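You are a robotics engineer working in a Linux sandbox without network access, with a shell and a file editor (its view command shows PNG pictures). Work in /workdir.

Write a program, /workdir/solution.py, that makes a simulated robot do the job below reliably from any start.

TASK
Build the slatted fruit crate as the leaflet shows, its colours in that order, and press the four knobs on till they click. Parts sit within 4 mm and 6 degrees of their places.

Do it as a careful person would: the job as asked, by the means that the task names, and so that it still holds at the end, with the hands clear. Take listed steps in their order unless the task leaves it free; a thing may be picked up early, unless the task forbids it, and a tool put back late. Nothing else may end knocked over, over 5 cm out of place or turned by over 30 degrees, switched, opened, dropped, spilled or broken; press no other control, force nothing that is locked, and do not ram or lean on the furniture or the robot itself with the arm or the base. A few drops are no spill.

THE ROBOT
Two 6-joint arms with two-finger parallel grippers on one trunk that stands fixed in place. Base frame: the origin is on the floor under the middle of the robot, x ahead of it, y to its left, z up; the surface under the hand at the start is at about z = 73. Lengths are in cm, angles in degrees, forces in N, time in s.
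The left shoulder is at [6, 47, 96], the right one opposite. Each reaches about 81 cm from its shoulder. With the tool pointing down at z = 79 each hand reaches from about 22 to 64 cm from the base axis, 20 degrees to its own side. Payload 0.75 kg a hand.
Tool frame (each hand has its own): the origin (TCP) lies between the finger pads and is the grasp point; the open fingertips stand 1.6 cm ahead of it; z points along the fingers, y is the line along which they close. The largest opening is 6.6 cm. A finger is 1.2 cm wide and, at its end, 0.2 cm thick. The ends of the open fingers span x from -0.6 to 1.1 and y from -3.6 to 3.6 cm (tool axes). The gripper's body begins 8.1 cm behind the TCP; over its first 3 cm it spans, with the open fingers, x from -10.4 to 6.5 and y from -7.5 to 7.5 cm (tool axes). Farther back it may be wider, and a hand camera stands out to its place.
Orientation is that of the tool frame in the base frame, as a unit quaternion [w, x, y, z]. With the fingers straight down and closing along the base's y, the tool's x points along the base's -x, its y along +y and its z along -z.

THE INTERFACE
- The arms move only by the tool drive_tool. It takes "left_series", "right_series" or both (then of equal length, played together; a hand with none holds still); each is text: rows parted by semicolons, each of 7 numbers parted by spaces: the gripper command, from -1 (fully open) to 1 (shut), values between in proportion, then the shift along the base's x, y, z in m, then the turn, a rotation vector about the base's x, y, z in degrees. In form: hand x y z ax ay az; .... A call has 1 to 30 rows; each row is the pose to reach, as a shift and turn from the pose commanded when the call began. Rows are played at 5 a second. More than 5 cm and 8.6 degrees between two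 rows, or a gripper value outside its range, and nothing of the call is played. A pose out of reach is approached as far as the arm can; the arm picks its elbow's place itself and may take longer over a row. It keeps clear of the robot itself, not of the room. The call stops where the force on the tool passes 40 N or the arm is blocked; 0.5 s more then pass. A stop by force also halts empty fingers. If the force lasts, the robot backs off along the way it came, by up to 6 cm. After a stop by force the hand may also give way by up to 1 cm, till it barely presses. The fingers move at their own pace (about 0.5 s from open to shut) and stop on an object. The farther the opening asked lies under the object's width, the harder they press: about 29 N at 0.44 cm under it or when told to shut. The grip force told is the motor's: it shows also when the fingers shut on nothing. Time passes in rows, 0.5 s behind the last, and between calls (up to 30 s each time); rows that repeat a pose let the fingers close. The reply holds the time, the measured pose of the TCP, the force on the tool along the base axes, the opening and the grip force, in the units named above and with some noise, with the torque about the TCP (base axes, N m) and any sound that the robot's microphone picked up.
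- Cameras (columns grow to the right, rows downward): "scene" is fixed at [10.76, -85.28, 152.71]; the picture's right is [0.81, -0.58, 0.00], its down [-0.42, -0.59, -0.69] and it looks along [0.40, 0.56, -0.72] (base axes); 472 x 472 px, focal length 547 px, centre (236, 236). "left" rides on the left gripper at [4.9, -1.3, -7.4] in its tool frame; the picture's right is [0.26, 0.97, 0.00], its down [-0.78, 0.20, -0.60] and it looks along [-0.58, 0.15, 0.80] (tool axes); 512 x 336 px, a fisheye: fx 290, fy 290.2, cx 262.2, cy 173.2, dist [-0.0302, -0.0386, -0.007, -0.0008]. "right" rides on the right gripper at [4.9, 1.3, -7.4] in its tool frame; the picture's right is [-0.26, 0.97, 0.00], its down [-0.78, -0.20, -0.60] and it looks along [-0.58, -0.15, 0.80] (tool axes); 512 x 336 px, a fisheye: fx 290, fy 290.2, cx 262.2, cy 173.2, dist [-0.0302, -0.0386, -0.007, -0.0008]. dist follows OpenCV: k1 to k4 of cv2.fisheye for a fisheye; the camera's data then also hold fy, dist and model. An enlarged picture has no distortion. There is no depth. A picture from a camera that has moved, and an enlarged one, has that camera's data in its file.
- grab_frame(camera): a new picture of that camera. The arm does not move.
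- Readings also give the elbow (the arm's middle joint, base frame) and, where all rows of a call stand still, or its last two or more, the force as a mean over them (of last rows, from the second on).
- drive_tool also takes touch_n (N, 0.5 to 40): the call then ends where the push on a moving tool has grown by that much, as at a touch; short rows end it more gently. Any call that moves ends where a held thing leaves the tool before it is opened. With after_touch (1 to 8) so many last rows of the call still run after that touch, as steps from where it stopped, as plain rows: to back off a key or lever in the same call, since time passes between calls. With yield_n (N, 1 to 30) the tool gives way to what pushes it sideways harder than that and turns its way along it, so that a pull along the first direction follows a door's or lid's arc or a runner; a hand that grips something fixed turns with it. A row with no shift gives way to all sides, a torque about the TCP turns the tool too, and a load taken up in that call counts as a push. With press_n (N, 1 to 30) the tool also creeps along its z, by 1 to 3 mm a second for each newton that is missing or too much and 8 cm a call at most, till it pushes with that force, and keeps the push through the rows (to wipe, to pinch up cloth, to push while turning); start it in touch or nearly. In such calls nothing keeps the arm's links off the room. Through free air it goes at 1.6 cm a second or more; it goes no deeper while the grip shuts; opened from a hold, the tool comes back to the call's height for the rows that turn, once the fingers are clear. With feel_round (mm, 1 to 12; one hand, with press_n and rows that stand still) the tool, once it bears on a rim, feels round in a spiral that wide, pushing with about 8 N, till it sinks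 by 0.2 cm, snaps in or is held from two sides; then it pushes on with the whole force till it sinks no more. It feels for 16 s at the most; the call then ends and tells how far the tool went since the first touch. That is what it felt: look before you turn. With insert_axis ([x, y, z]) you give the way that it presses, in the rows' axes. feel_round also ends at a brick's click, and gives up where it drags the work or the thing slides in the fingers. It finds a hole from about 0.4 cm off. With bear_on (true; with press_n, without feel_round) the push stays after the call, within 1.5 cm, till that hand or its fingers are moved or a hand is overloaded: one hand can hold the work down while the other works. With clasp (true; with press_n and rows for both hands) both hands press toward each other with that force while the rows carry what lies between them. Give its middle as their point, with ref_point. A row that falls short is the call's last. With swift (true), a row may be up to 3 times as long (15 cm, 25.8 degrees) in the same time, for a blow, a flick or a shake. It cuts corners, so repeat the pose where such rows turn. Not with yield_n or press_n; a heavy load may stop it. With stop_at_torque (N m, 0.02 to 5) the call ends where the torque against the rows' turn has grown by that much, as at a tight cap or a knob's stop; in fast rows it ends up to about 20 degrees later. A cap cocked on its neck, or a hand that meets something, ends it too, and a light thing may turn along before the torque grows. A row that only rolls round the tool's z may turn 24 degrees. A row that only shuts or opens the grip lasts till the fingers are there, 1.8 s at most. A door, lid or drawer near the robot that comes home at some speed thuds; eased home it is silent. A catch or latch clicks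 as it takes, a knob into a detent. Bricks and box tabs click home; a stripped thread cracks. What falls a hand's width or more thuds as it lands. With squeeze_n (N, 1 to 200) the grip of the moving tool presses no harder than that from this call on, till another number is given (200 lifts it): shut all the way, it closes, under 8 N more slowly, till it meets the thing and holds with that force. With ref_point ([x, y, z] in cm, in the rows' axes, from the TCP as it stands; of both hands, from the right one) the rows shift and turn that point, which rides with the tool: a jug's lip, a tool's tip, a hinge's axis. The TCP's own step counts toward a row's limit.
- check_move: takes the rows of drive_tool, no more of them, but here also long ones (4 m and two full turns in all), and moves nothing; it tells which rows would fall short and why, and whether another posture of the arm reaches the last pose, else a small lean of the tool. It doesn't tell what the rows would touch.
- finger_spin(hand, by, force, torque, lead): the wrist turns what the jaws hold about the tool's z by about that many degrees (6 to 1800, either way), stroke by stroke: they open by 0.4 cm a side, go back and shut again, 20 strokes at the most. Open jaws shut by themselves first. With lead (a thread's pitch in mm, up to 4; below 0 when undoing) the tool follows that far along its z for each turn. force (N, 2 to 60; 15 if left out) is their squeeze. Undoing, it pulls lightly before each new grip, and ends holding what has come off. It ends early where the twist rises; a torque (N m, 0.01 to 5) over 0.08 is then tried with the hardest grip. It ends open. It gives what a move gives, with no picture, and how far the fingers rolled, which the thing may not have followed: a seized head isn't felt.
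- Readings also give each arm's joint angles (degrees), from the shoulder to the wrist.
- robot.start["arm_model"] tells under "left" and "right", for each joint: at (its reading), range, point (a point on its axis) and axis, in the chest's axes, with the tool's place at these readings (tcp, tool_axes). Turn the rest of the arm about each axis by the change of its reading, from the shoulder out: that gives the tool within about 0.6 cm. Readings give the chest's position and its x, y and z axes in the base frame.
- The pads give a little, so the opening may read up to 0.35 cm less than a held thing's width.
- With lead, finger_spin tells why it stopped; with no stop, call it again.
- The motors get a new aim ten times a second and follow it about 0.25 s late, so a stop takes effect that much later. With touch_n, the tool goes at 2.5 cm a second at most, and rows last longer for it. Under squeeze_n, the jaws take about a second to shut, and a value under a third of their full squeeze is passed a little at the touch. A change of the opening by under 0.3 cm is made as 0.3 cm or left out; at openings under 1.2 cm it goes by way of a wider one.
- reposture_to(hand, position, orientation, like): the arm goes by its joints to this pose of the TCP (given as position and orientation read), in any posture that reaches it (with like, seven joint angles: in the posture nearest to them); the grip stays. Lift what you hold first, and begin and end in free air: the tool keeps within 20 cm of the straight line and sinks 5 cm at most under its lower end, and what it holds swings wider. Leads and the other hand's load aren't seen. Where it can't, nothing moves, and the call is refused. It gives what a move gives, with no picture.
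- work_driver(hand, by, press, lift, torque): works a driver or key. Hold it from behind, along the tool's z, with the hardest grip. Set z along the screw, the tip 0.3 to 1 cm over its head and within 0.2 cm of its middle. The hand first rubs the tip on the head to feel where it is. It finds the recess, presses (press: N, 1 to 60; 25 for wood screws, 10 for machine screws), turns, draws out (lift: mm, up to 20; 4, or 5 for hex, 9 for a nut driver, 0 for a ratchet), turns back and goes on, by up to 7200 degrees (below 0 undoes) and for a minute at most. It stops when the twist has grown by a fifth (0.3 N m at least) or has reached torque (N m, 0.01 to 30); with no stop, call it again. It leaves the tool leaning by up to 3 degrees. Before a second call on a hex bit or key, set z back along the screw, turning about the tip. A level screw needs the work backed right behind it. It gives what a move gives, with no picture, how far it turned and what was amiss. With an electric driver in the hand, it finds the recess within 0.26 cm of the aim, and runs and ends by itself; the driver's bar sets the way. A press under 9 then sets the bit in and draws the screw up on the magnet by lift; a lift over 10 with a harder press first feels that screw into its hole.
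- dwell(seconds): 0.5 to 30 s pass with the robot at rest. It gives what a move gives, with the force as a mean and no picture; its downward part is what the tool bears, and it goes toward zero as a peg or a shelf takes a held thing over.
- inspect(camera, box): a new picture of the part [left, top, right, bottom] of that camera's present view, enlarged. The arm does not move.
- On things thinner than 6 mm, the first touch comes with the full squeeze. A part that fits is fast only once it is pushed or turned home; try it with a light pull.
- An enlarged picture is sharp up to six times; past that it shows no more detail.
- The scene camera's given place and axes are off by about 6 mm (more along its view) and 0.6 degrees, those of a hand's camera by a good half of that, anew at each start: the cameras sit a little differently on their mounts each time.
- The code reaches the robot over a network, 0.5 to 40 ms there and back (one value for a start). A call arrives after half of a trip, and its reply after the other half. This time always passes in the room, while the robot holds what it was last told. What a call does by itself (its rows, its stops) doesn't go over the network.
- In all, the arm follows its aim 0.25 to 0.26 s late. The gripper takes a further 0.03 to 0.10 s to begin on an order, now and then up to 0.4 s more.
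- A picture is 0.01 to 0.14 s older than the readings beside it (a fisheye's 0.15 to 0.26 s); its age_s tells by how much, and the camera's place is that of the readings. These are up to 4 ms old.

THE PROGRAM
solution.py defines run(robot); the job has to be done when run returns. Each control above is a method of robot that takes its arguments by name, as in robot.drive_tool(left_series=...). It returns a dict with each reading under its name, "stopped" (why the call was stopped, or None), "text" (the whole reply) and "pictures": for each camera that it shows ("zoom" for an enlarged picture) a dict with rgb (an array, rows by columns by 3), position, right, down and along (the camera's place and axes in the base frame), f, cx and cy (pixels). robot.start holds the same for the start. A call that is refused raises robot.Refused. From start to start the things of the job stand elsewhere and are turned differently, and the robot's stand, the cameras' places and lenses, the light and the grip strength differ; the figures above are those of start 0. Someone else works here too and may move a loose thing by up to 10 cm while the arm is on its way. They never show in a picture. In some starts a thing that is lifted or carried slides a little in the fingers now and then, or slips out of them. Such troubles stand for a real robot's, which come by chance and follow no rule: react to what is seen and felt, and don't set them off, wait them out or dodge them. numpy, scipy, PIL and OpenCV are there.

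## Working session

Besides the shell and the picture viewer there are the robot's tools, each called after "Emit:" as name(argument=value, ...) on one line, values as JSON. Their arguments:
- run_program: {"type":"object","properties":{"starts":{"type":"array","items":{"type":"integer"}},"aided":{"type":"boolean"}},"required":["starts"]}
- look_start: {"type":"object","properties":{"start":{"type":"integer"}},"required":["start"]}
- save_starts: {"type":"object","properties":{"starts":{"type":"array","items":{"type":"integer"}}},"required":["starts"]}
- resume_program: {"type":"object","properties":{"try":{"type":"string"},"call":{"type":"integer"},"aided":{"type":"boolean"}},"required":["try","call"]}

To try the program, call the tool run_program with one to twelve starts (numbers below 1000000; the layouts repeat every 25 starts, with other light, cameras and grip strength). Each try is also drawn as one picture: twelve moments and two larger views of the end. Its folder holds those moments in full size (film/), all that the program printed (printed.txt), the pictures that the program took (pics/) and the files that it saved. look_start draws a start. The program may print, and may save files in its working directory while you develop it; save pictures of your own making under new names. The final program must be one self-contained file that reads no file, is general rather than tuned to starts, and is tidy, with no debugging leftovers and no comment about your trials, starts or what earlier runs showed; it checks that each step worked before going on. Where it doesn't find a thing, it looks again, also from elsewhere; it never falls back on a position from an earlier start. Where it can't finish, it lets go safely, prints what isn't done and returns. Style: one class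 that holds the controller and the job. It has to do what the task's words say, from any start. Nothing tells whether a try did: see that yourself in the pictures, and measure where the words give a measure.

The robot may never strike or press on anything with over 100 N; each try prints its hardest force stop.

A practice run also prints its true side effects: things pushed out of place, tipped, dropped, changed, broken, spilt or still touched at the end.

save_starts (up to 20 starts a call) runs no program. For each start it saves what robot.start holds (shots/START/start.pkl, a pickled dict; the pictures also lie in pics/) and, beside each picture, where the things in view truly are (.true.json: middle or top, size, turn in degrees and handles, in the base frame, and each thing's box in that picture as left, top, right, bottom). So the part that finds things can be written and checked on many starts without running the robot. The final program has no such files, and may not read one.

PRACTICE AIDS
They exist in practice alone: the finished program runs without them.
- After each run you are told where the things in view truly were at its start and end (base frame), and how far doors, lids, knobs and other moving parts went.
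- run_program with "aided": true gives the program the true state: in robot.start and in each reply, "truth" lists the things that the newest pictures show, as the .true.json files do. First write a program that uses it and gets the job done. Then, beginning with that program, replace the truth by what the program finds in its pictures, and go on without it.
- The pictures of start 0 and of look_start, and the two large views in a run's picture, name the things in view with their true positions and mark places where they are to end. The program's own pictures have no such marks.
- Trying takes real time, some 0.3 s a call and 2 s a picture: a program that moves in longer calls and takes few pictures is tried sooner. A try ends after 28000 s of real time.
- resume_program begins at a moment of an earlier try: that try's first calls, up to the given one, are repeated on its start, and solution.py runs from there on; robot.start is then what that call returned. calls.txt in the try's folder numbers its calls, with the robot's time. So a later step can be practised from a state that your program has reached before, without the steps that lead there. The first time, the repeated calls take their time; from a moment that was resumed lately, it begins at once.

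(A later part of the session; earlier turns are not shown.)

```bash
cd /workdir && cat src/d_see.py
```

```text
    # Cameras

    @staticmethod
    def camera_frame(picture):
        axes = np.array([picture["right"], picture["down"], picture["along"]]).T
        return frame(turn(turn_of(axes)), picture["position"])

    def new_view(self, picture, arm, whole=None):
        """A picture with its camera's true pose; an enlarged one of a hand's camera refers to the whole one."""
        view = Record(rgb=picture["rgb"], arm=arm, camera=arm.hand if arm else "scene", dist=picture.get("dist"),
                      given=self.camera_frame(picture), centre=np.array([picture["cx"], picture["cy"]]),
                      focal=np.array([picture["f"], picture.get("fy") or picture["f"]]), masks=np.zeros((0, 6, 4)))
        if arm:
            view.q = whole.q if whole else self.joints(arm, view.given @ inverse(arm.mount))
            view.zoom = inverse(whole.given) @ view.given if whole else np.eye(4)
            view.opening = self.now[arm.hand + "_opening"]
        self.locate(view)
        return view

    def look(self, arm):
        self.now = self.robot.dwell(seconds=0.5)
        return self.new_view(self.robot.grab_frame(camera=arm.hand)["pictures"][arm.hand], arm)

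    def enlarge(self, whole, place, half):
        """An enlarged view of what lies within that many cm of a place."""
        size = np.array(whole.rgb.shape[1::-1])
        side = int(np.clip(2 * half * whole.focal[0] / length(place - whole.pose[:3, 3]), 60, 200))
        left, top = np.clip(np.int32(pixels(whole, place) - side / 2), 0, size - side).tolist()
        reply = self.robot.inspect(camera=whole.camera, box=[left, top, left + side, top + side])
        return self.new_view(reply["pictures"]["zoom"], whole.arm, whole)

    def locate(self, view):
        if view.arm is None:
            view.pose = self.scene_error @ view.given
            return
        view.tool = self.true_tool(view.arm, view.q)
        view.pose = view.tool @ view.arm.mount @ step_frame(view.arm.errors[6:12]) @ view.zoom
        view.masks = np.array([planes_of(points) for points in fingers(view.opening, view.opening)])
        view.masks[..., 3] -= 0.08
        view.masks = view.masks @ inverse(view.tool)

    def colours(self, view, points):
        """The white-balanced colours at rows of points, and whether the picture holds them."""
        spots = pixels(view, points).astype(np.float32)
        within = ((spots > 1) & (spots < np.array(view.rgb.shape[1::-1]) - 2)).all(-1)
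        if view.dist is not None:
            within &= length((spots - view.centre) / view.focal) < 0.88
        colours = cv2.remap(view.rgb.astype(np.float32), spots, None, cv2.INTER_LINEAR)
        return colours * self.balance.get(view.camera, 1), within

    def balance_white(self, views):
        points = np.dstack([GRID[66:132:2, 110:320:2], np.full((33, 105), MAT)])
        self.balance = {}
        for camera in {view.camera for view in views}:
            seen = [self.colours(view, points) for view in views if view.camera == camera]
            colours = np.vstack([colours[within] for colours, within in seen])
            bright = colours[colours.min(1) >= np.percentile(colours.min(1), 75)]
            white = np.median(bright[bright.max(1) <= max(250, np.percentile(bright.max(1), 20))], 0)
            self.balance[camera] = (white.mean() / white).astype(np.float32)

    @staticmethod
    def find_holes(view):
        """The sight lines to dark spots in coloured surroundings that have the size of a slat's hole."""
        value = cv2.GaussianBlur(view.rgb.max(2).astype(np.float32), (0, 0), 0.6)
        around = cv2.morphologyEx(value, cv2.MORPH_CLOSE, cv2.getStructuringElement(cv2.MORPH_ELLIPSE, (21, 21)))
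        dark = (around - value) / (around + 10)
        _, label, stats, _ = cv2.connectedComponentsWithStats(np.uint8(dark > 0.42))
        found = []
        for number, (x, y, w, h, area) in enumerate(stats):
            margin = min(x, y, value.shape[1] - x - w, value.shape[0] - y - h)
            if area < max(7, 0.5 * w * h) or max(w, h) > 21 or margin < 4:
                continue
            box = np.s_[y - 3:y + h + 3, x - 3:x + w + 3]
            near = cv2.dilate(np.uint8(label[box] == number), np.ones((3, 3)))
            ring = view.rgb[box][cv2.dilate(near, np.ones((3, 3))) > near].astype(float)
            if np.percentile(ring.min(1) / (ring.max(1) + 1), 70) > 0.75 or np.percentile(ring.max(1), 15) < 50:
                continue
            moments = cv2.moments(np.clip((dark[box] - 0.2) / 0.4, 0, 1) * near)
            spot = np.array([moments["m10"], moments["m01"]]) / moments["m00"] + [x - 3, y - 3]
            place = on_level(view.pose, rays(view, spot), MAT + THICK)
            size = np.pi * abs(np.linalg.det(pixels(view, place + 0.48 * np.eye(3)[:2]) - spot))
            if 0.35 * size < area < 1.9 * size and 15 < place[0] < 80 and -75 < place[1] < 50:
                found.append(spot)
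        return rays(view, np.reshape(found, (-1, 2)))

    @staticmethod
    def find_fingertips(views):
        """The sight lines to the upper corners of the open fingers, which are all that stays dark in every view."""
        brightest = np.max([view.rgb.max(2) for view in views], 0).astype(np.float32)
        dark = cv2.resize(brightest, None, fx=4, fy=4, interpolation=cv2.INTER_CUBIC) < 135
        _, label = cv2.connectedComponents(np.uint8(dark))
        corners = []
        for side in (-1, 1):
            u, v = np.int32(4 * pixels(views[0], carry(views[0].tool, [0.6, side * 3.5, 0.5])))
            spots = np.argwhere(label == label[v, u])[:, ::-1]
            corners.append((spots[(spots @ [-0.6 * side, -0.8]).argmax()] - 1.5) / 4)
        return rays(views[0], np.array(corners))

    def calibrate(self, views):
        """Adjusts both arms' errors, the cameras' mounts and the holes' places till all views agree on the holes."""
        groups = [[view for view in views if view.camera == camera] for camera in ("right", "left", "scene")]
        views, arms = sum(groups, []), (self.right, self.left)
        holes = [self.find_holes(view) for view in views]
        marks = np.zeros((0, 3))
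        for view, sights in zip(views, holes):
            for place in on_level(view.pose, sights, MAT + THICK) if view.arm is None else []:
                if length(marks - place).min(initial=9) > 1:
                    marks = np.vstack([marks, place])
        if len(marks) < 6:
            raise Setback("too few holes in the scene camera's view")
        nudges = turn(combos(range(-7, 8), range(-7, 8), range(-6, 7, 2)).T * RAD)
        poses = [view.pose for view in views]
        for k, (view, sights) in enumerate(zip(views, holes)):
            if view.arm and len(sights):
                miss = 1 - (sights @ np.swapaxes(nudges, 1, 2) @ unit(carry(inverse(view.pose), marks)).T).max(2)
                poses[k] = view.pose @ frame(nudges[np.exp(-miss / RAD ** 2).sum(1).argmax()])
        usual = np.r_[np.array([1, 1, 1, 2, 2, 2]) * RAD, [0.4] * 3, [0.6 * RAD] * 3, [0.5] * 3, [0.2 * RAD] * 3,
                      np.array([0.15, 0.15, 0.6, 0.6]) * RAD]
        usual = np.r_[usual, usual, [0.8] * 3, [0.7 * RAD] * 3]
        readings = [np.array([view.q for view in group]) for group in groups[:2]]
        fixed = np.array([view.given for view in groups[2]])
        tips = np.array([self.find_fingertips(group) for group in groups[:2]])

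        def cameras(errors):
            hands = [self.true_tool(arm, q, own) @ arm.mount @ step_frame(own[6:12])
                     for arm, q, own in zip(arms, readings, (errors[:22], errors[22:44]))]
            return np.concatenate(hands + [fixed[0] @ step_frame(errors[44:]) @ inverse(fixed[0]) @ fixed])

        def misfit(unknown):
            pose, places = cameras(unknown[:50] * usual)[seen_in], unknown[50:].reshape(-1, 3)
            way = unit(np.einsum("nji,nj->ni", pose[:, :3, :3], places[mark] - pose[:, :3, 3]))
            level = (places[:, 2] - np.median(places[:, 2])) * (3 if stage > 1 else 0.1)
            corners = [unit(carry(inverse(arm.mount @ step_frame((unknown[:50] * usual)[first:first + 6])), TIP_CORNERS))
                       for arm, first in zip(arms, (6, 28))]
            return np.r_[((way - sight) * sharpness).ravel(), 0.15 * unknown[:50], level, 60 * (corners - tips).ravel()]

        found = np.zeros(50)
        for stage, (gate, scale) in enumerate(((1.5, 2), (1.0, 1), (0.7, 0.4), (0.35, 0.3))):
            matches = []
            for k, sights in enumerate(holes):
                for ray in sights if stage or len(sights) > 4 or views[k].arm is None else []:
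                    off = length(np.cross(carry(inverse(poses[k]), marks), ray))
                    if off.min() < gate:
                        matches.append((k, off.argmin(), *ray))
                    elif stage == 2 and off.min() > 2:
                        matches.append((k, len(marks), *ray))
                        marks = np.vstack([marks, on_level(poses[k], ray, MAT + THICK)])
            matches = np.array(matches)
            kept = np.bincount(matches[:, 1].astype(int), minlength=len(marks)) >= 3
            if kept.sum() < 6:
                raise Setback("the cameras do not agree on the holes")
            matches, marks = matches[kept[matches[:, 1].astype(int)]], marks[kept]
            seen_in, mark = matches[:, 0].astype(int), (np.cumsum(kept) - 1)[matches[:, 1].astype(int)]
            sight, sharpness = matches[:, 2:], np.array([min(view.focal[0], 900) for view in views])[seen_in, None]
            result = least_squares(misfit, np.r_[found, marks.ravel()], loss="cauchy" if stage else "soft_l1",
                                   f_scale=scale, max_nfev=25, ftol=1e-4)
            found, marks = result.x[:50], result.x[50:].reshape(-1, 3)
            poses = cameras(found * usual)
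        misses = length(result.fun[:3 * len(mark)].reshape(-1, 3))
        for arm in arms:
            own = misses[[views[k].arm is arm for k in seen_in]]
            if (own < 1.5).sum() < 25:
                raise Setback(f"the {arm.hand} arm's views do not agree on the holes")
        errors = found * usual
        lift = MAT + THICK - np.median(marks[:, 2])
        errors[[14, 36]] += lift
        self.right.errors, self.left.errors = errors[:22], errors[22:44]
        self.scene_error = shifted(poses[-1], lift * UP) @ inverse(fixed[-1])
        for view in views:
            self.locate(view)

    # Fitting shapes to pictures

    def things(self):
        return self.parts + ([self.crate] if self.crate else [])

    def solids(self, without, place):
        """The planes of the other things' pieces round a place, with the colour of each piece."""
        things = [thing for thing in self.things() if thing is not without and length(thing.pose[:3, 3] - place) < 35]
        planes = [SHAPES[thing.kind].planes @ inverse(thing.pose) for thing in things]
        colours = [thing.colour for thing, own in zip(things, planes) for _ in own]
        return np.concatenate(planes + [np.zeros((0, 6, 4))]), np.array(colours, str)

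    def edge_shifts(self, part, pose, view, reach, others, noise):
        """Seeks the part's visible edges within reach of where the pose puts them."""
        shape, eye = SHAPES[part.kind], view.pose[:3, 3]
        place, along, one, other, outside = np.swapaxes(shape.edges @ pose[:3, :3].T, 0, 1)
        place = place + pose[:3, 3]
        sight = unit(place - eye)
        facing = np.stack([(one * sight).sum(1), (other * sight).sum(1)])
        outline = (facing[0] < 0) != (facing[1] < 0)
        crease = (facing.max(0) < -0.15) & ((one * other).sum(1) < 0.6)
        across = unit(np.cross(along, sight))
        across *= np.sign((across * outside).sum(1))[:, None]
        usable = np.flatnonzero((outline | crease) & (length(np.cross(along, sight)) > 0.2))
        place, across, outline = place[usable], across[usable], outline[usable]
        own = shape.planes @ inverse(pose)
        beside = place + 0.12 * across * outline[:, None]
        own_entry, foreign = entry(own, eye, beside), entry(np.concatenate([others[0], view.masks]), eye, beside)
        alike = np.r_[others[1] == part.colour, np.zeros(len(view.masks), bool)]
        own_entry[np.arange(len(usable)), shape.owners[usable]] = np.inf
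        usable = ~(foreign < np.where(alike, np.inf, 1)).any(1) & (own_entry.min(1) > np.where(outline, 9e9, 0.97))
        place, across, outline = place[usable], across[usable], outline[usable]
        if not len(place):
            return None
        scale = length(pixels(view, place + 0.01 * across) - pixels(view, place)) / 0.01 + 1e-6
        step = np.maximum(0.7 / scale, reach / 9)
        colours, within = self.colours(view, place[:, None] + np.arange(-12, 13)[:, None] * (across * step[:, None])[:, None])
        like = likeness(colours, part.colour)
        inner, outer = (like[:, 0:19] + like[:, 1:20]) / 2, (like[:, 5:24] + like[:, 6:25]) / 2
        slope = length(colours[:, 4:23] - colours[:, 2:21])
        contrast = inner * np.where(outline[:, None], 1 - 0.85 * outer, outer)
        score = slope * contrast * np.exp(-(np.arange(-9, 10) * step[:, None] / (reach + 1 / scale[:, None])) ** 2)
        rows, best = np.arange(len(place)), np.clip(score.argmax(1), 1, 17)
        around = np.stack([slope[rows, best + k] for k in (-1, 0, 1)])
        bend = np.minimum(around[0] - 2 * around[1] + around[2], -1e-3)
        shift = (best - 9 + np.clip(0.5 * (around[0] - around[2]) / bend, -1, 1)) * step
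        strength = np.clip((score[rows, best] - 4) / 16, 0, 1)
        keep = within[:, 8:17].all(1) & within[rows, best + 1] & within[rows, best + 5]
        return Record(place=place[keep], across=across[keep], shift=shift[keep], scale=scale[keep],
                      spread=np.hypot(0.5 / scale[keep], noise), strength=strength[keep], outline=outline[keep])

    def fit(self, part, views, pose, doubt, reaches, noise=0.03):
        """Moves a part's shape onto its edges in the views, starting from a pose with this doubt (cm, degrees,
        in its own axes). Returns the pose, the share of its outline that agrees, and how much of it was in view."""
        members = [(part, np.eye(4), noise)]
        if part is self.crate:
            members += [(other, other.seat, noise + 0.05) for other in self.parts if other.state == "built"]
        others, prior = [self.solids(member, pose[:3, 3]) for member, _, _ in members], pose
        stiffness = np.diag(1 / (np.array(doubt) * [1, 1, 1, RAD, RAD, RAD]) ** 2)
        for reach in reaches:
            found = [self.edge_shifts(member, pose @ seat, view, reach, around, play)
                     for (member, seat, play), around in zip(members, others) for view in views]
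            found = [edges for edges in found if edges and len(edges.place)]
            if not found:
                return prior, 0.0, 0
            place, across, shift, scale, spread, strength, outline = (
                np.concatenate([getattr(edges, name) for edges in found])
                for name in ("place", "across", "shift", "scale", "spread", "strength", "outline"))
            share = np.concatenate([np.full(len(edges.place), min(1, 30 / len(edges.place))) for edges in found])
            normal, lever = across @ pose[:3, :3], carry(inverse(pose), place)
            rows, step = np.c_[normal, np.cross(lever, normal)], np.zeros(6)
            drift = step_of(inverse(prior) @ pose)
            for blur in (reach / 2, reach / 4, reach / 8, reach / 8):
                weight = strength * share / spread ** 2 / (1 + ((rows @ step - shift) / np.hypot(spread, blur)) ** 2) ** 2
                step = np.linalg.solve(rows.T * weight @ rows + stiffness, rows.T * weight @ shift - stiffness @ drift)
            pose = pose @ step_frame(step)
        agrees = strength * np.exp(-((rows @ step - shift) / (2 * spread)) ** 2)
        weight = outline * np.minimum(scale, 15)
        return pose, float(agrees @ weight / (weight.sum() + 1e-9)), int(outline.sum())

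    # The map of the table

    def top_view(self, views):
        """For each colour, the share of the views that show it in each cell just over the mat."""
        points = np.dstack([GRID, np.full(GRID.shape[:2], MAT + 0.25)])
        total = np.full(GRID.shape[:2], 1e-3, np.float32)
        shares = {name: 0 * total for name in list(HUES) + ["white"]}
        for view in views:
            colours, within = self.colours(view, points)
            way = points[within] - view.pose[:3, 3]
            colours, brightest = colours[within], colours[within].max(1)
            weight = np.minimum(view.focal[0] / length(way), 10) * unit(way)[:, 2] ** 2
            weight *= (brightest > 75) | (brightest - colours.min(1) > 22)
            weight *= entry(view.masks, view.pose[:3, 3], points[within]).min(1, initial=9) > 1
            total[within] += weight
            for name in HUES:
                shares[name][within] += weight * likeness(colours, name)
            shares["white"][within] += weight * (colours.min(1) > 0.86 * brightest)
        return {name: share / total for name, share in shares.items()}

    @staticmethod
    def footprint(centre, yaw, half, cells=GRID):
        local = (cells - centre) @ about(2, yaw)[:2, :2]
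        return np.clip((half - abs(local)) / CELL + 0.5, 0, 1).prod(-1).astype(np.float32)

    def match(self, share, half, yaws, rim=1.0):
        """For each cell, how well a rectangle there covers a share map while its rim does not, and at which yaw."""
        span = np.arange(-int((length(half) + rim) / CELL) - 1, int((length(half) + rim) / CELL) + 2) * CELL
        cells, scores = np.stack(np.meshgrid(span, span, indexing="ij"), -1), []
        for yaw in yaws:
            body, wider = (self.footprint(0, yaw, size, cells) for size in (half, half + rim))
            kernel = body / body.sum() - 0.5 * (wider - body) / (wider - body).sum()
            scores.append(cv2.filter2D(share, -1, kernel, borderType=cv2.BORDER_CONSTANT))
        return np.max(scores, 0), yaws[np.argmax(scores, 0)]

    def cover(self, thing, margin, pose=None):
        """The cells under a thing and within the margin round it."""
        pose = thing.pose if pose is None else pose
        flat = carry(pose, SHAPES[thing.kind].corners)[:, :2] @ about(2, yaw_of(pose))[:2, :2]
        centre = about(2, yaw_of(pose))[:2, :2] @ (flat.min(0) + flat.max(0)) / 2
        return self.footprint(centre, yaw_of(pose), np.ptp(flat, axis=0) / 2 + margin) > 0.5

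    def ground(self, places):
        on_mat = (abs((places[..., :2] - self.mat[:2, 3]) @ self.mat[:2, :2]) < MAT_HALF).all(-1)
        return np.where(on_mat, MAT, TABLE)

    def map_furniture(self, shares):
        scores, yaws = self.match(shares["white"] - shares["table"], MAT_HALF, np.arange(-12, 12.1, 0.5) * RAD, 3)
        centre, yaw = GRID.reshape(-1, 2)[scores.argmax()], yaws.flat[scores.argmax()]
        if scores.max() < 0.4:
            raise Setback("the mat is not in view")
        self.mat = frame(about(2, yaw), [*centre, MAT])
        top = np.maximum(shares["table"], self.footprint(centre, yaw, MAT_HALF + 0.5))
        self.table = cv2.morphologyEx(np.uint8(top > 0.5), cv2.MORPH_OPEN, np.ones((3, 3)))

    def map_floor(self):
        """The heights of table, mat and robot stand. What hides the table behind the mat is the leaning leaflet."""
        floor = np.where(GRID[..., 0] < 18.5, 84, self.ground(GRID))
        local = (GRID - self.mat[:2, 3]) @ self.mat[:2, :2]
        hidden = (self.table == 0) & (local[..., 0] > MAT_HALF[0]) & (abs(local[..., 1]) < MAT_HALF[1])
        for thing in self.things():
            hidden &= ~self.cover(thing, 1.5)
        hidden = cv2.morphologyEx(np.uint8(hidden), cv2.MORPH_OPEN, np.ones((9, 9)))
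        count, label, stats, _ = cv2.connectedComponentsWithStats(hidden)
        if count > 1:
            outline = cv2.convexHull(GRID[label == 1 + stats[1:, 4].argmax()].astype(np.float32))[:, 0]
            sides = np.roll(outline, -1, 0) - outline
            facing = (abs(unit(sides)[:, 1]) > 0.8) & (outline[:, 0] + sides[:, 0] / 2 < outline[:, 0].mean())
            front = sides[(length(sides) * facing).argmax()]
            axes = about(2, wrap(np.arctan2(-front[0], front[1]), np.pi))[:2, :2]
            flat, cells = outline @ axes, GRID @ axes
            behind = (cells[..., 0] - flat[:, 0].min()) * (abs(cells[..., 1] - np.clip(cells[..., 1], flat[:, 1].min(), flat[:, 1].max())) < 1.5)
            floor = np.maximum(floor, TABLE + np.minimum(1.8 * behind, 27))
        self.floor = floor.astype(np.float32)
        _, label, stats, _ = cv2.connectedComponentsWithStats(cv2.morphologyEx(self.table, cv2.MORPH_OPEN, np.ones((9, 9))))
        low, high = np.percentile(GRID[label == 1 + stats[1:, 4].argmax()], [0.5, 99.5], axis=0)
        self.table = ((GRID > low + 1.5) & (GRID < high - 1.5)).all(-1)

    def recognise(self, part, centre, yaw, views):
        """Tries the ways in which a part can lie at this place and keeps the one that fits best."""
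        flat = frame(about(2, yaw), [*centre, self.ground(centre)])
        if part.kind == "crate":
            guesses, doubt = [flat], (1, 1, 0.1, 0.5, 0.5, 5)
        elif part.kind == "knob":
            guesses, doubt = [shifted(flat, 1.1 * UP)], (1, 1, 0.5, 1, 1, 1)
        else:
            ways = [(0, 0, 0.7), (30, 0, 0.9), (-30, 0, 0.9), (90, 0, 1.1)] if part.kind != "handle" else [
                (0, 0, 0.7)] + [(side * 97, side * off, 1.2) for side in (-1, 1) for off in (0, 1.7, 3.2)]
            guesses = [flat @ frame(about(0, roll * RAD), [0, off, rise]) for roll, off, rise in ways]
            doubt = (1, 1, 0.5, 10, 3, 5)
        views = sorted(views, key=lambda view: -self.worth(view, flat[:3, 3]))[:10]
        part.quality = -1
        for guess in guesses:
            pose, quality, _ = self.fit(part, views, guess, doubt, (1.0, 0.6, 0.4, 0.25, 0.25), 0.05)
            if quality > part.quality + 0.04:
                part.pose, part.quality = pose, quality

    def worth(self, view, place):
        """How large a view shows a place; zero where it does not show it."""
        shown = self.colours(view, place[None, None])[1].all() and entry(view.masks, view.pose[:3, 3], place).min(initial=9) > 1
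        return shown * view.focal[0] / length(place - view.pose[:3, 3])

    def detect(self, kind, colour, count, share, views):
        """The best so many things of a kind on the table; each is added to the known parts as it is found."""
        size = np.ptp(SHAPES[kind].corners, axis=0)[:2]
        scores, yaws = self.match(share, size / 2 - 0.2 * (kind == "knob"), np.arange(0, 1 if kind == "knob" else 180, 3) * RAD)
        scores[~self.reachable_cells()] = 0
        found = []
        for _ in range(count + 7):
            if scores.max() < 0.25 or sum(part.quality > 0.5 for part in found) >= count:
                break
            centre, yaw = GRID.reshape(-1, 2)[scores.argmax()], yaws.flat[scores.argmax()]
            part = Record(kind=kind, colour=colour, state="loose")
            self.recognise(part, centre, yaw, views)
            scores[length(GRID - centre) < 2] = 0
            if part.quality > 0.5:
                scores[self.cover(part, 0.7)] = 0
            found.append(part)
        kept = []
        for part in sorted(found, key=lambda part: -part.quality):
            own = self.cover(part, -0.3)
            if part.quality > 0.27 and not any((own & self.cover(other, -0.3)).sum() > 0.3 * own.sum() for other in kept):
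                kept.append(part)
        return kept[:count]

    def reachable_cells(self):
        return np.min([length(GRID - arm.shoulder[:2]) for arm in (self.left, self.right)], 0) < 82

    def map_parts(self, shares, views):
        """Finds the crate and all parts that are neither built in nor held."""
        self.parts, self.crate = [part for part in self.parts if part.state != "loose"], None
        crates = self.detect("crate", "wood", 1, shares["wood"], views)
        if not crates:
            raise Setback("the crate floor is not in view")
        self.crate = crates[0]
        needed = 2 * LEAFLET + 4 * [("knob", "red")]
        for kind, colour in dict.fromkeys(needed):
            count = needed.count((kind, colour)) - sum((part.kind, part.colour) == (kind, colour) for part in self.parts)
            if count:
                self.parts += self.detect(kind, colour, count, shares[colour] * ~self.cover(self.crate, 0.3), views)
```

```bash
cd /workdir && cat src/e_plan.py src/f_hand.py src/g_job.py
```

```text
    # Planning

    def heights(self, margin, without=None):
        """The height of what stands in each cell, with all things widened by the margin."""
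        tops = np.zeros_like(self.floor)
        for thing in self.things():
            for piece in SHAPES[thing.kind].pieces if thing is not without and thing.state != "held" else []:
                corners = carry(thing.pose, piece)
                outline = cv2.convexHull(np.int32(np.stack(cells_of(corners)[::-1], -1)))
                tops = np.maximum(tops, cv2.fillConvexPoly(0 * tops, outline, float(corners[:, 2].max())))
        widening = cv2.getStructuringElement(cv2.MORPH_ELLIPSE, 2 * (2 * round(margin / CELL) + 1,))
        return np.maximum(cv2.dilate(tops, widening), self.floor)

    @staticmethod
    def room(points, tops):
        return (points[..., 2] - tops[cells_of(points)]).min(-1)

    def clearance(self, tools, opening, tops, body_tops=None):
        """How far the gripper stays over everything in each pose."""
        pads = carry(tools, FINGER_SKIN + np.multiply.outer(opening, FINGER_SIDE))
        body = self.room(carry(tools, BODY_SKIN), tops if body_tops is None else body_tops)
        return np.minimum(self.room(pads, tops), body)

    def grasps(self, arm, part, building):
        """The best way to take a part for each way of holding it. Closing pads square up a part that they meet askew."""
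        roll, on_side, hole = roll_of(part.pose), lying(part.pose), HOLE[part.kind]
        point, flips, width, height, depth = part.pose[:3, 3], (0, 180), 2.2, THICK, 0.55
        offsets = [3.4 - hole] if building else hole * np.array([-0.8, -0.45, 0, 0.45, 0.8])
        pitches = (0, -10, -20) if building else (0, -12, 12, -24, 24, -36, 36, -48)
        leans, skews = ([0], [0]) if building else (range(-16, 17, 8), range(-32, 33, 8))
        if part.kind == "knob":
            offsets, leans, skews, roll, width, height, depth = [0], [0], [0], 0, 2.3, 0.6, 0.65
            flips = (-90, 90) if on_side else range(0, 360, 15)
            pitches = (0, -10, 10, -20, 20, -30) if building else (0, -15, 15, -30, 30, -42, 42, -50)
        elif on_side:
            roll, width, height = roll - np.sign(roll) * np.pi / 2, THICK, 2.2
            if part.kind == "handle":
                point, offsets, width, height = carry(part.pose, [0, 0, 3.5]), (-1.2, 0, 1.2), 1.2, 1.4
        offset, flip, pitch, lean, skew = combos(offsets, flips, pitches, leans, skews)
        point = point + np.outer(offset * np.cos(flip * RAD), part.pose[:3, 0])
        wrist = about(2, flip * RAD) @ about(1, pitch * RAD) @ DOWN
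        tools = pinching(about(2, yaw_of(part.pose) + skew * RAD) @ about(0, lean * RAD) @ wrist, point, depth)
        opening, askew = width + 1.4 + 0.04 * abs(skew), abs(lean * RAD - roll)
        cost = (self.strain(arm, tools) + 0.015 * abs(pitch) + 0.07 * abs(skew) + 0.02 * abs(lean) + 3 * askew
                + 0.08 * abs(offset) + 0.05 * (offset > 0))
        good = np.flatnonzero(np.isfinite(cost) & (askew < (0.1 if building else 0.6)))
        room = self.clearance(tools[good], opening[good], self.heights(0.6, part), self.heights(0.6))
        back = np.full(len(cost), 9.0)
        back[good] = np.clip(0.15 - room, 0, None) / -tools[good, 2, 2]
        tools = shifted(tools, -back[:, None] * tools[:, :3, 2])
        squared = pinching(about(2, yaw_of(part.pose)) @ about(0, roll) @ wrist, point, depth - back)
        bite = ((depth - back) * np.cos(pitch * RAD) + 0.4 * abs(np.sin(pitch * RAD))
                + (height * np.cos(askew) - width * np.sin(askew)) / 2)
        cost = np.where(bite > (0.65 if building else 0.25), cost + 8 * np.clip(0.9 - bite, 0, None), np.inf)
        variants = len(leans) * len(skews)
        best = np.arange(0, len(cost), variants) + cost.reshape(-1, variants).argmin(1)
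        best = best[np.isfinite(cost[best])]
        return Record(tools=tools[best], holds=inverse(squared[best]) @ part.pose, opening=opening[best],
                      cost=cost[best], width=width)

    def cheapest(self, arm, part, goals, costs, building, grasps=None):
        """The cheapest way for an arm to take a part and let go of it in one of the goal poses, if there is any."""
        grasps = grasps or self.grasps(arm, part, building)
        reverse, tops = inverse(grasps.holds), self.heights(0.6, part)
        wrists = carry(goals, reverse[:, :3, 3] - arm.links[2] * reverse[:, :3, 2])
        lowest = np.min([carry(goals, carry(reverse, corner))[..., 2] for corner in BODY[:, 1::2].reshape(-1, 3)], 0)
        pairs = np.argwhere((length(wrists - arm.shoulder) < REACH) & (lowest > self.ground(goals[:, None, :3, 3]) - 0.5))
        pairs = pairs[np.argsort(costs[pairs[:, 0]] + grasps.cost[pairs[:, 1]])][:40000]
        best = None
        for goal, grasp in (pairs[first:first + 800].T for first in range(0, len(pairs), 800)):
            cost = costs[goal] + grasps.cost[grasp]
            if best and best.cost < cost[0] + 0.5:
                break
            tools = goals[goal] @ reverse[grasp]
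            rise = self.crate.pose[2, 3] + POST_TOP + 4.5 - goals[goal, 2, 3] if building else 2
            cost += np.maximum(self.strain(arm, tools), self.strain(arm, shifted(tools, np.multiply.outer(rise, UP))))
            good = np.flatnonzero(np.isfinite(cost))
            drop = np.zeros(len(cost))
            drop[good] = np.clip(0.1 - self.clearance(tools[good], grasps.width + 1.2, tops), 0, None)
            allowed = 3.0 if building and part.kind != "knob" else 0.6
            cost = np.where(drop < allowed, cost + drop / allowed, np.inf)
            k = cost.argmin()
            if cost[k] < (best.cost if best else np.inf):
                best = Record(arm=arm, part=part, cost=cost[k], number=goal[k], goal=goals[goal[k]], width=grasps.width,
                              tool=grasps.tools[grasp[k]], hold=grasps.holds[grasp[k]], opening=grasps.opening[grasp[k]])
        return best

    def spots(self, part, aside):
        """Free places for a part: the poses in which it is let go, those in which it comes to rest, and their costs."""
        knob = part.kind == "knob"
        x, y, yaw = combos(np.arange(25, 64, 1.5), np.arange(-74, 20, 1.5), np.arange(0, 360, 15) * RAD)
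        places = frame(about(2, yaw), np.c_[x, y, self.ground(np.c_[x, y])])
        taken = self.reserved | (self.heights(0, part) > MAT + 0.2) | self.cover(self.crate, 1.5)
        under = cells_of(carry(places, spine_of(part.kind)))
        space, mat = depth_in(~taken)[under], self.ground(GRID) == MAT
        firm = np.where(places[:, 2, 3:] == MAT, depth_in(mat)[under] + np.r_[9, 9, 7 * [1], 9, 9], depth_in(~mat)[under])
        space = np.minimum(space, firm + 0.4) * (depth_in(self.table)[under] > 3)
        keep = space.min(1) > (5.5 if lying(part.pose) and not knob else 3.4)
        places, space = places[keep], np.minimum(space[keep], 7).mean(1)
        flat = shifted(places, -SHAPES[part.kind].corners[:, 2].min() * UP)
        ready, tops = np.full(len(flat), np.inf), self.heights(1.0, part)
        for pitch in (0, -10, -20):
            tools = flat @ pinching(about(1, pitch * RAD) @ DOWN, [0 if knob else 3.4 - HOLE[part.kind], 0, 0], 0.3)
            strain = self.strain(self.right, shifted(tools, 0.7 * unit(tools[:, :3, 3] - self.right.shoulder))) - 0.04 * pitch
            for part_of in np.array_split(np.flatnonzero(np.isfinite(strain) & np.isinf(ready)), 12):
                ready[part_of] = np.where(self.clearance(tools[part_of], 3.8, tops) > 0, strain[part_of], np.inf)
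        far = 7 + 0.3 * abs(length(places[:, :2, 3] - self.right.shoulder[:2]) - 38)
        costs = 0.015 * length(places[:, :3, 3] - part.pose[:3, 3])
        if aside:
            costs += 0.7 * space + 2 * (places[:, 1, 3] > -22) * (not knob)
        else:
            costs -= 0.3 * space
        ways = [(0, 0, np.minimum(ready, far))]
        if lying(part.pose):
            roll = roll_of(part.pose) / RAD
            leans = {"knob": (0, 10, 20), "handle": (16, 20)}.get(part.kind, (45,))
            ways = [(np.sign(roll) * lean, 0, ways[0][2] + 0.03 * lean) for lean in leans] + [(roll, roll, far + 9)]
        poses = []
        for rolls in zip(*((held, rest) for held, rest, _ in ways)):
            turned = about(0, np.array(rolls) * RAD)
            rise = -(SHAPES[part.kind].corners @ turned[:, 2].T).min(0)
            poses.append((places @ frame(turned, np.outer(rise, UP))[:, None]).reshape(-1, 4, 4))
        return poses[0], poses[1], np.concatenate([costs + extra for _, _, extra in ways])

    def plan_move(self, parts, aside=False):
        """The cheapest way to lay one of the parts where the right hand takes it better."""
        plans = []
        for part in parts:
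            goals, rests, costs = self.spots(part, aside)
            for plan in filter(None, (self.cheapest(arm, part, goals, costs, False) for arm in (self.right, self.left))):
                plan.rest = rests[plan.number]
                plans.append(plan)
        return min(plans, key=lambda plan: plan.cost, default=None)

    def plan_pull(self, stuck):
        """The way of the crate floor to where the right hand reaches all posts upright and the middle stays free
        for passing parts on, and the parts that crowd it."""
        loose, start = [part for part in self.parts if part.state == "loose"], self.crate.pose
        x, y, swing = combos(np.arange(30, 53, 1.5), np.arange(-35, -13, 1.5), np.arange(-90, 91, 10) * RAD)
        steps = np.vstack([np.zeros(3), np.c_[x - start[0, 3], y - start[1, 3], swing]])
        paths = steps[:, None] * np.linspace(0, 1, 9)[:, None]
        paths = frame(about(2, paths[..., 2]) @ start[:3, :3], start[:3, 3] + paths * [1, 1, 0])
        posts, back, moved = carry(paths[:, -1], POSTS), inverse(paths), steps.any(1)
        second, farthest = np.sort(length(posts[..., :2] - self.right.shoulder[:2]))[:, 2:].T
        overhang = (abs(carry(inverse(self.mat), posts)[..., :2]) - MAT_HALF).max((1, 2))
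        excess = np.array([farthest - 54, farthest - 59, second - 54, overhang + 1.5, posts[..., 1].max(1) + 12])
        cost = [0.6, 6, 3, 4, 0.6] @ np.clip(excess, 0, None) + 0.03 * length(steps[:, :2]) + 2 * abs(steps[:, 2]) + 6 * moved
        cost += 60 * (self.floor[cells_of(carry(paths, 1.2 * POSTS))] > MAT + 0.1)[:, 1:].any((1, 2)) * moved
        crowding = []
        for part in loose:
            local = carry(back, carry(part.pose, spine_of(part.kind)))[..., :2]
            apart = length(np.clip(abs(local) - [10.9, 7.9], 0, None)).min(-1) - 1.1
            swept = (apart < np.minimum(1.5, apart[:, :1] - 0.2)).any(1)
            margin = 12 if lying(part.pose) else {"short": 2.5, "knob": 4.5}.get(part.kind, 6)
            crowding.append(swept | (apart[:, -1] < margin) & moved)
            cost += crowding[-1] * (0.7 if part.kind == "knob" else 1.3) + 40 * swept * any(part is other for other in stuck)
        for best in np.argsort(cost)[:60]:
            grip = self.plan_crate_grip(paths[best]) if best else np.eye(4)
            if grip is not None:
                return Record(path=paths[best], grip=grip, needed=best > 0,
                              crowd=[part for part, near in zip(loose, crowding) if near[best]])
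        raise Setback("the crate floor cannot be gripped")

    def plan_crate_grip(self, path):
        """The right tool's pose in the crate's frame, with the fingers round one of the floor's beams."""
        side, offset, flip, pitch, lean = combos((-1, 1), np.arange(-10, 10.1, 1), (0, 180), range(-40, 41, 10), range(-30, 31, 10))
        grips = pinching(about(0, lean * RAD) @ about(2, flip * RAD) @ about(1, pitch * RAD) @ DOWN,
                         np.c_[offset, side * POST_Y, 1.3 + 0 * side], 0.3)
        cost = self.strain(self.right, path[::4, None] @ grips).max(0) + 0.08 * abs(lean) + 0.02 * abs(pitch) + 0.05 * abs(offset)
        good = np.flatnonzero(np.isfinite(cost))
        room = self.clearance(path[0] @ grips[good], 4.2, self.heights(0.3), self.heights(0.7))
        cost = np.where(room > -0.35, cost[good] + 3 * np.clip(0.1 - room, 0, None), np.inf)
        if np.isfinite(cost).any():
            return shifted(grips[good[cost.argmin()]], max(0, 0.1 - room[cost.argmin()]) * UP)

    # Surveying

    def tour(self, stride):
        """Pictures of the whole table from the scene camera and from every so many of the hands' viewpoints."""
        self.park(self.left)
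        self.park(self.right)
        views = [self.new_view(self.robot.inspect(camera="scene", box=[x, y, x + 157, y + 157])["pictures"]["zoom"], None)
                 for x in (0, 157, 314) for y in (0, 157, 314)]
        for arm in (self.right, self.left):
            arm.opening = OPEN
            for x, y, z, yaw, pitch, roll in VIEWPOINTS[arm.hand][::stride]:
                self.visit(arm, frame(about(2, yaw * RAD) @ about(1, pitch * RAD) @ about(0, roll * RAD) @ DOWN, [x, y, z]))
                views.append(self.look(arm))
        return views

    def survey(self):
        views = self.tour(1)
        self.calibrate(views)
        self.balance_white(views)
        shares = self.top_view(views)
        self.map_furniture(shares)
        self.map_parts(shares, views)
        self.map_floor()

    def confirm(self, part, views, doubt=(0.5, 0.5, 0.1, 2, 0.5, 3)):
        """Corrects the pose of a part that should be near where it is expected."""
        pose, quality, count = self.fit(part, views, part.pose, doubt, (0.9, 0.6, 0.35, 0.2, 0.15))
        if quality < 0.4 or count < 6:
            raise Setback(f"the {part.colour} {part.kind} part is not where it should be")
        part.pose = pose
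        for other in self.parts if part is self.crate else []:
            if other.state == "built":
                other.pose = pose @ other.seat

    def check_hold(self, arm, views):
        """Measures how the held part sits in the fingers."""
        part = arm.load
        part.pose = views[0].tool @ arm.hold
        self.confirm(part, views, (0.2, 0.2, 0.2, 2, 2, 2) if part.kind == "knob" else (0.4, 0.3, 0.3, 5, 5, 3))
        arm.hold = inverse(views[0].tool) @ part.pose

    # Handling

    def pick(self, plan):
        arm, part = plan.arm, plan.part
        arm.opening, grasp = plan.opening, inverse(part.pose) @ plan.tool
        self.visit(arm, self.raised(arm, plan.tool, 5.5))
        self.confirm(part, [self.look(arm)])
        tool = part.pose @ grasp
        self.sink(arm, shifted(tool, (plan.tool[2, 3] - tool[2, 3]) * UP), (3.2, 1.8, 0.6, 0.15, 0))
        if abs(self.grip(arm, 0) - plan.width) > 0.6:
            raise Setback(f"the fingers missed the {part.colour} {part.kind} part")
        arm.load, arm.hold, part.state = part, plan.hold, "held"
        self.lead(arm, self.raised(arm, self.tool(arm), np.array([1.5, 4])), 0.5)
        self.check_hold(arm, [self.look(arm)])

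    def release(self, arm, state):
        part, arm.load = arm.load, None
        part.state = state
        self.grip(arm, self.now[arm.hand + "_opening"] + 1.4)

    def put(self, arm, goal, rest):
        part, tool = arm.load, goal @ inverse(arm.hold)
        tool = shifted(tool, max(0.1, 0.1 - self.clearance(tool, 3.4, self.heights(0))) * UP)
        self.visit(arm, self.raised(arm, tool, 3.5))
        self.sink(arm, tool, (1.5, 0.5, 0.1))
        self.release(arm, "loose")
        part.pose = rest
        tool = self.tool(arm)
        if abs(roll_of(goal) - roll_of(rest)) > 0.1:
            tool = shifted(tool, tool[:3, 2] * [-4, -4, 0] + 0.3 * UP)
            self.lead(arm, tool, 0.4)
        self.lead(arm, self.raised(arm, tool, np.array([2.5, 5.5])))
        self.confirm(part, [self.look(arm)], (0.7, 0.7, 0.1, 2, 0.5, 4))

    def move(self, plan):
        self.pick(plan)
        self.put(plan.arm, plan.goal, plan.rest)

    def pull(self, pull):
        """Slides the crate floor along a path, holding one of its beams lightly."""
        arm = self.right
        arm.opening = 4.2
        self.visit(arm, self.raised(arm, self.crate.pose @ pull.grip, 6))
        self.confirm(self.crate, [self.look(arm)], (0.5, 0.5, 0.05, 0.2, 0.2, 3))
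        self.sink(arm, self.crate.pose @ pull.grip, (3.2, 1.8, 0.6, 0.15, 0))
        if abs(self.grip(arm, 0, squeeze_n=9) - 2.4) > 0.7:
            raise Setback("the fingers missed the crate floor")
        for start, end in zip(pull.path, pull.path[1:]):
            self.lead(arm, end @ pull.grip, 0.4)
        self.crate.pose = pull.path[-1]
        self.grip(arm, 4.2, squeeze_n=200)
        self.lead(arm, self.raised(arm, self.tool(arm), np.array([3, 6, 9, 12])))
        self.confirm(self.crate, [self.look(arm)], (1, 1, 0.05, 0.2, 0.2, 5))

    def sight(self, arm):
        """Measures the held part and the crate in one picture."""
        view = self.look(arm)
        self.check_hold(arm, [view])
        self.confirm(self.crate, [view], (0.3, 0.3, 0.08, 0.25, 0.25, 1.5))

    def miss(self, arm, seat):
        """Where the held part's holes are, measured from their seat, in the base's axes."""
        holes = spine_of(arm.load.kind)[::10]
        return carry(self.tool(arm) @ arm.hold, holes) - carry(self.crate.pose @ seat, holes)

    def aim_at(self, arm, seat, rise):
        return shifted(self.crate.pose @ seat, rise * UP) @ inverse(arm.hold)

    def align(self, arm, seat, tips):
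        """Brings the held part's holes just over the posts' tips."""
        for rise in (1.6, 1.1, 0.8, 0.6, 0.45, 0.35, 0.3, 0.25):
            self.lead(arm, self.aim_at(arm, seat, tips + rise))
            if rise < 0.7 and length(self.miss(arm, seat)[:, :2]).max() < 0.09:
                break

    def thread(self, arm, seat):
        part, tips = arm.load, POST_TOP + THICK / 2 - seat[2, 3]
        self.visit(arm, self.aim_at(arm, seat, tips + 4))
        self.lead(arm, self.aim_at(arm, seat, tips + 2.5))
        self.sight(arm)
        self.align(arm, seat, tips)
        for rise in (-0.2, -0.7, -1.3, -2.0):
            self.lead(arm, self.aim_at(arm, seat, tips + rise))
        self.sight(arm)
        miss = self.miss(arm, seat)
        if miss[:, 2].max() > tips - 1 or length(miss[:, :2]).max() > 0.5:
            raise Setback("the slat did not go onto the posts")
        lowest = max(0.15, 0.1 - self.clearance(self.aim_at(arm, seat, 0), 3.6, self.heights(0.6)))
        for rise in np.linspace(tips - 2, lowest, int((tips - 2 - lowest) / 1.5) + 2)[1:]:
            self.lead(arm, self.aim_at(arm, seat, rise))
        self.release(arm, "loose")
        part.pose = self.crate.pose @ seat
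        self.lead(arm, self.raised(arm, self.tool(arm), np.linspace(0, tips - lowest + 3, 5)[1:]))
        view = self.look(arm)
        self.confirm(self.crate, [view], (0.3, 0.3, 0.08, 0.25, 0.25, 1.5))
        part.pose = self.crate.pose @ seat
        self.confirm(part, [view], (0.05, 0.05, 0.5, 1, 3, 0.3))
        part.state, part.seat = "built", seat

    def build_in(self, plan, seat):
        self.pick(plan)
        self.thread(plan.arm, seat)

    # The job

    def place_crate(self):
        """Clears a way for the crate floor and draws it to where it is built."""
        stuck, pull = [], self.plan_pull([])
        while pull.needed:
            corridor = np.any([self.cover(self.crate, 0, pose) for pose in pull.path], 0)
            for part in sorted(pull.crowd, key=lambda part: (part.kind == "knob", part.pose[1, 3])):
                if not any(part is other for other in stuck):
                    self.reserved = corridor | self.cover(self.crate, 0.5 if part.kind == "short" else 4, pull.path[-1])
                    plan = self.plan_move([part], aside=True)
                    if plan is None:
                        stuck.append(part)
                        break
                    self.move(plan)
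            else:
                self.pull(pull)
                stuck = []
            pull = self.plan_pull(stuck)
        self.reserved[:] = False

    def free_seats(self, step):
        built = [part.seat[:3, 3] for part in self.parts if part.state == "built"]
        return [seat for seat in step.seats if all(length(seat[:3, 3] - place) > 1 for place in built)]

    def complete(self, step):
        """Fills the seats of one step of the leaflet."""
        for _ in range(14):
            seats = self.free_seats(step)
            if not seats:
                return
            turns = np.arange(0, 360, 15 if step.kind == "knob" else 180) * RAD
            seats = (np.array(seats)[:, None] @ frame(about(2, turns))).reshape(-1, 4, 4)
            parts = [part for part in self.parts if (part.kind, part.colour, part.state) == (step.kind, step.colour, "loose")]
            plans = [self.cheapest(self.right, part, self.crate.pose @ seats, np.zeros(len(seats)), True)
                     for part in parts if not lying(part.pose)]
            plan = min(filter(None, plans), key=lambda plan: plan.cost, default=None)
            if plan:
                self.build_in(plan, seats[plan.number])
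                continue
            plan = self.plan_move(parts)
            if plan is None:
                raise Setback(f"no {step.colour} {step.kind} part can be reached")
            self.move(plan)
        raise Setback("the parts do not come within reach")
```

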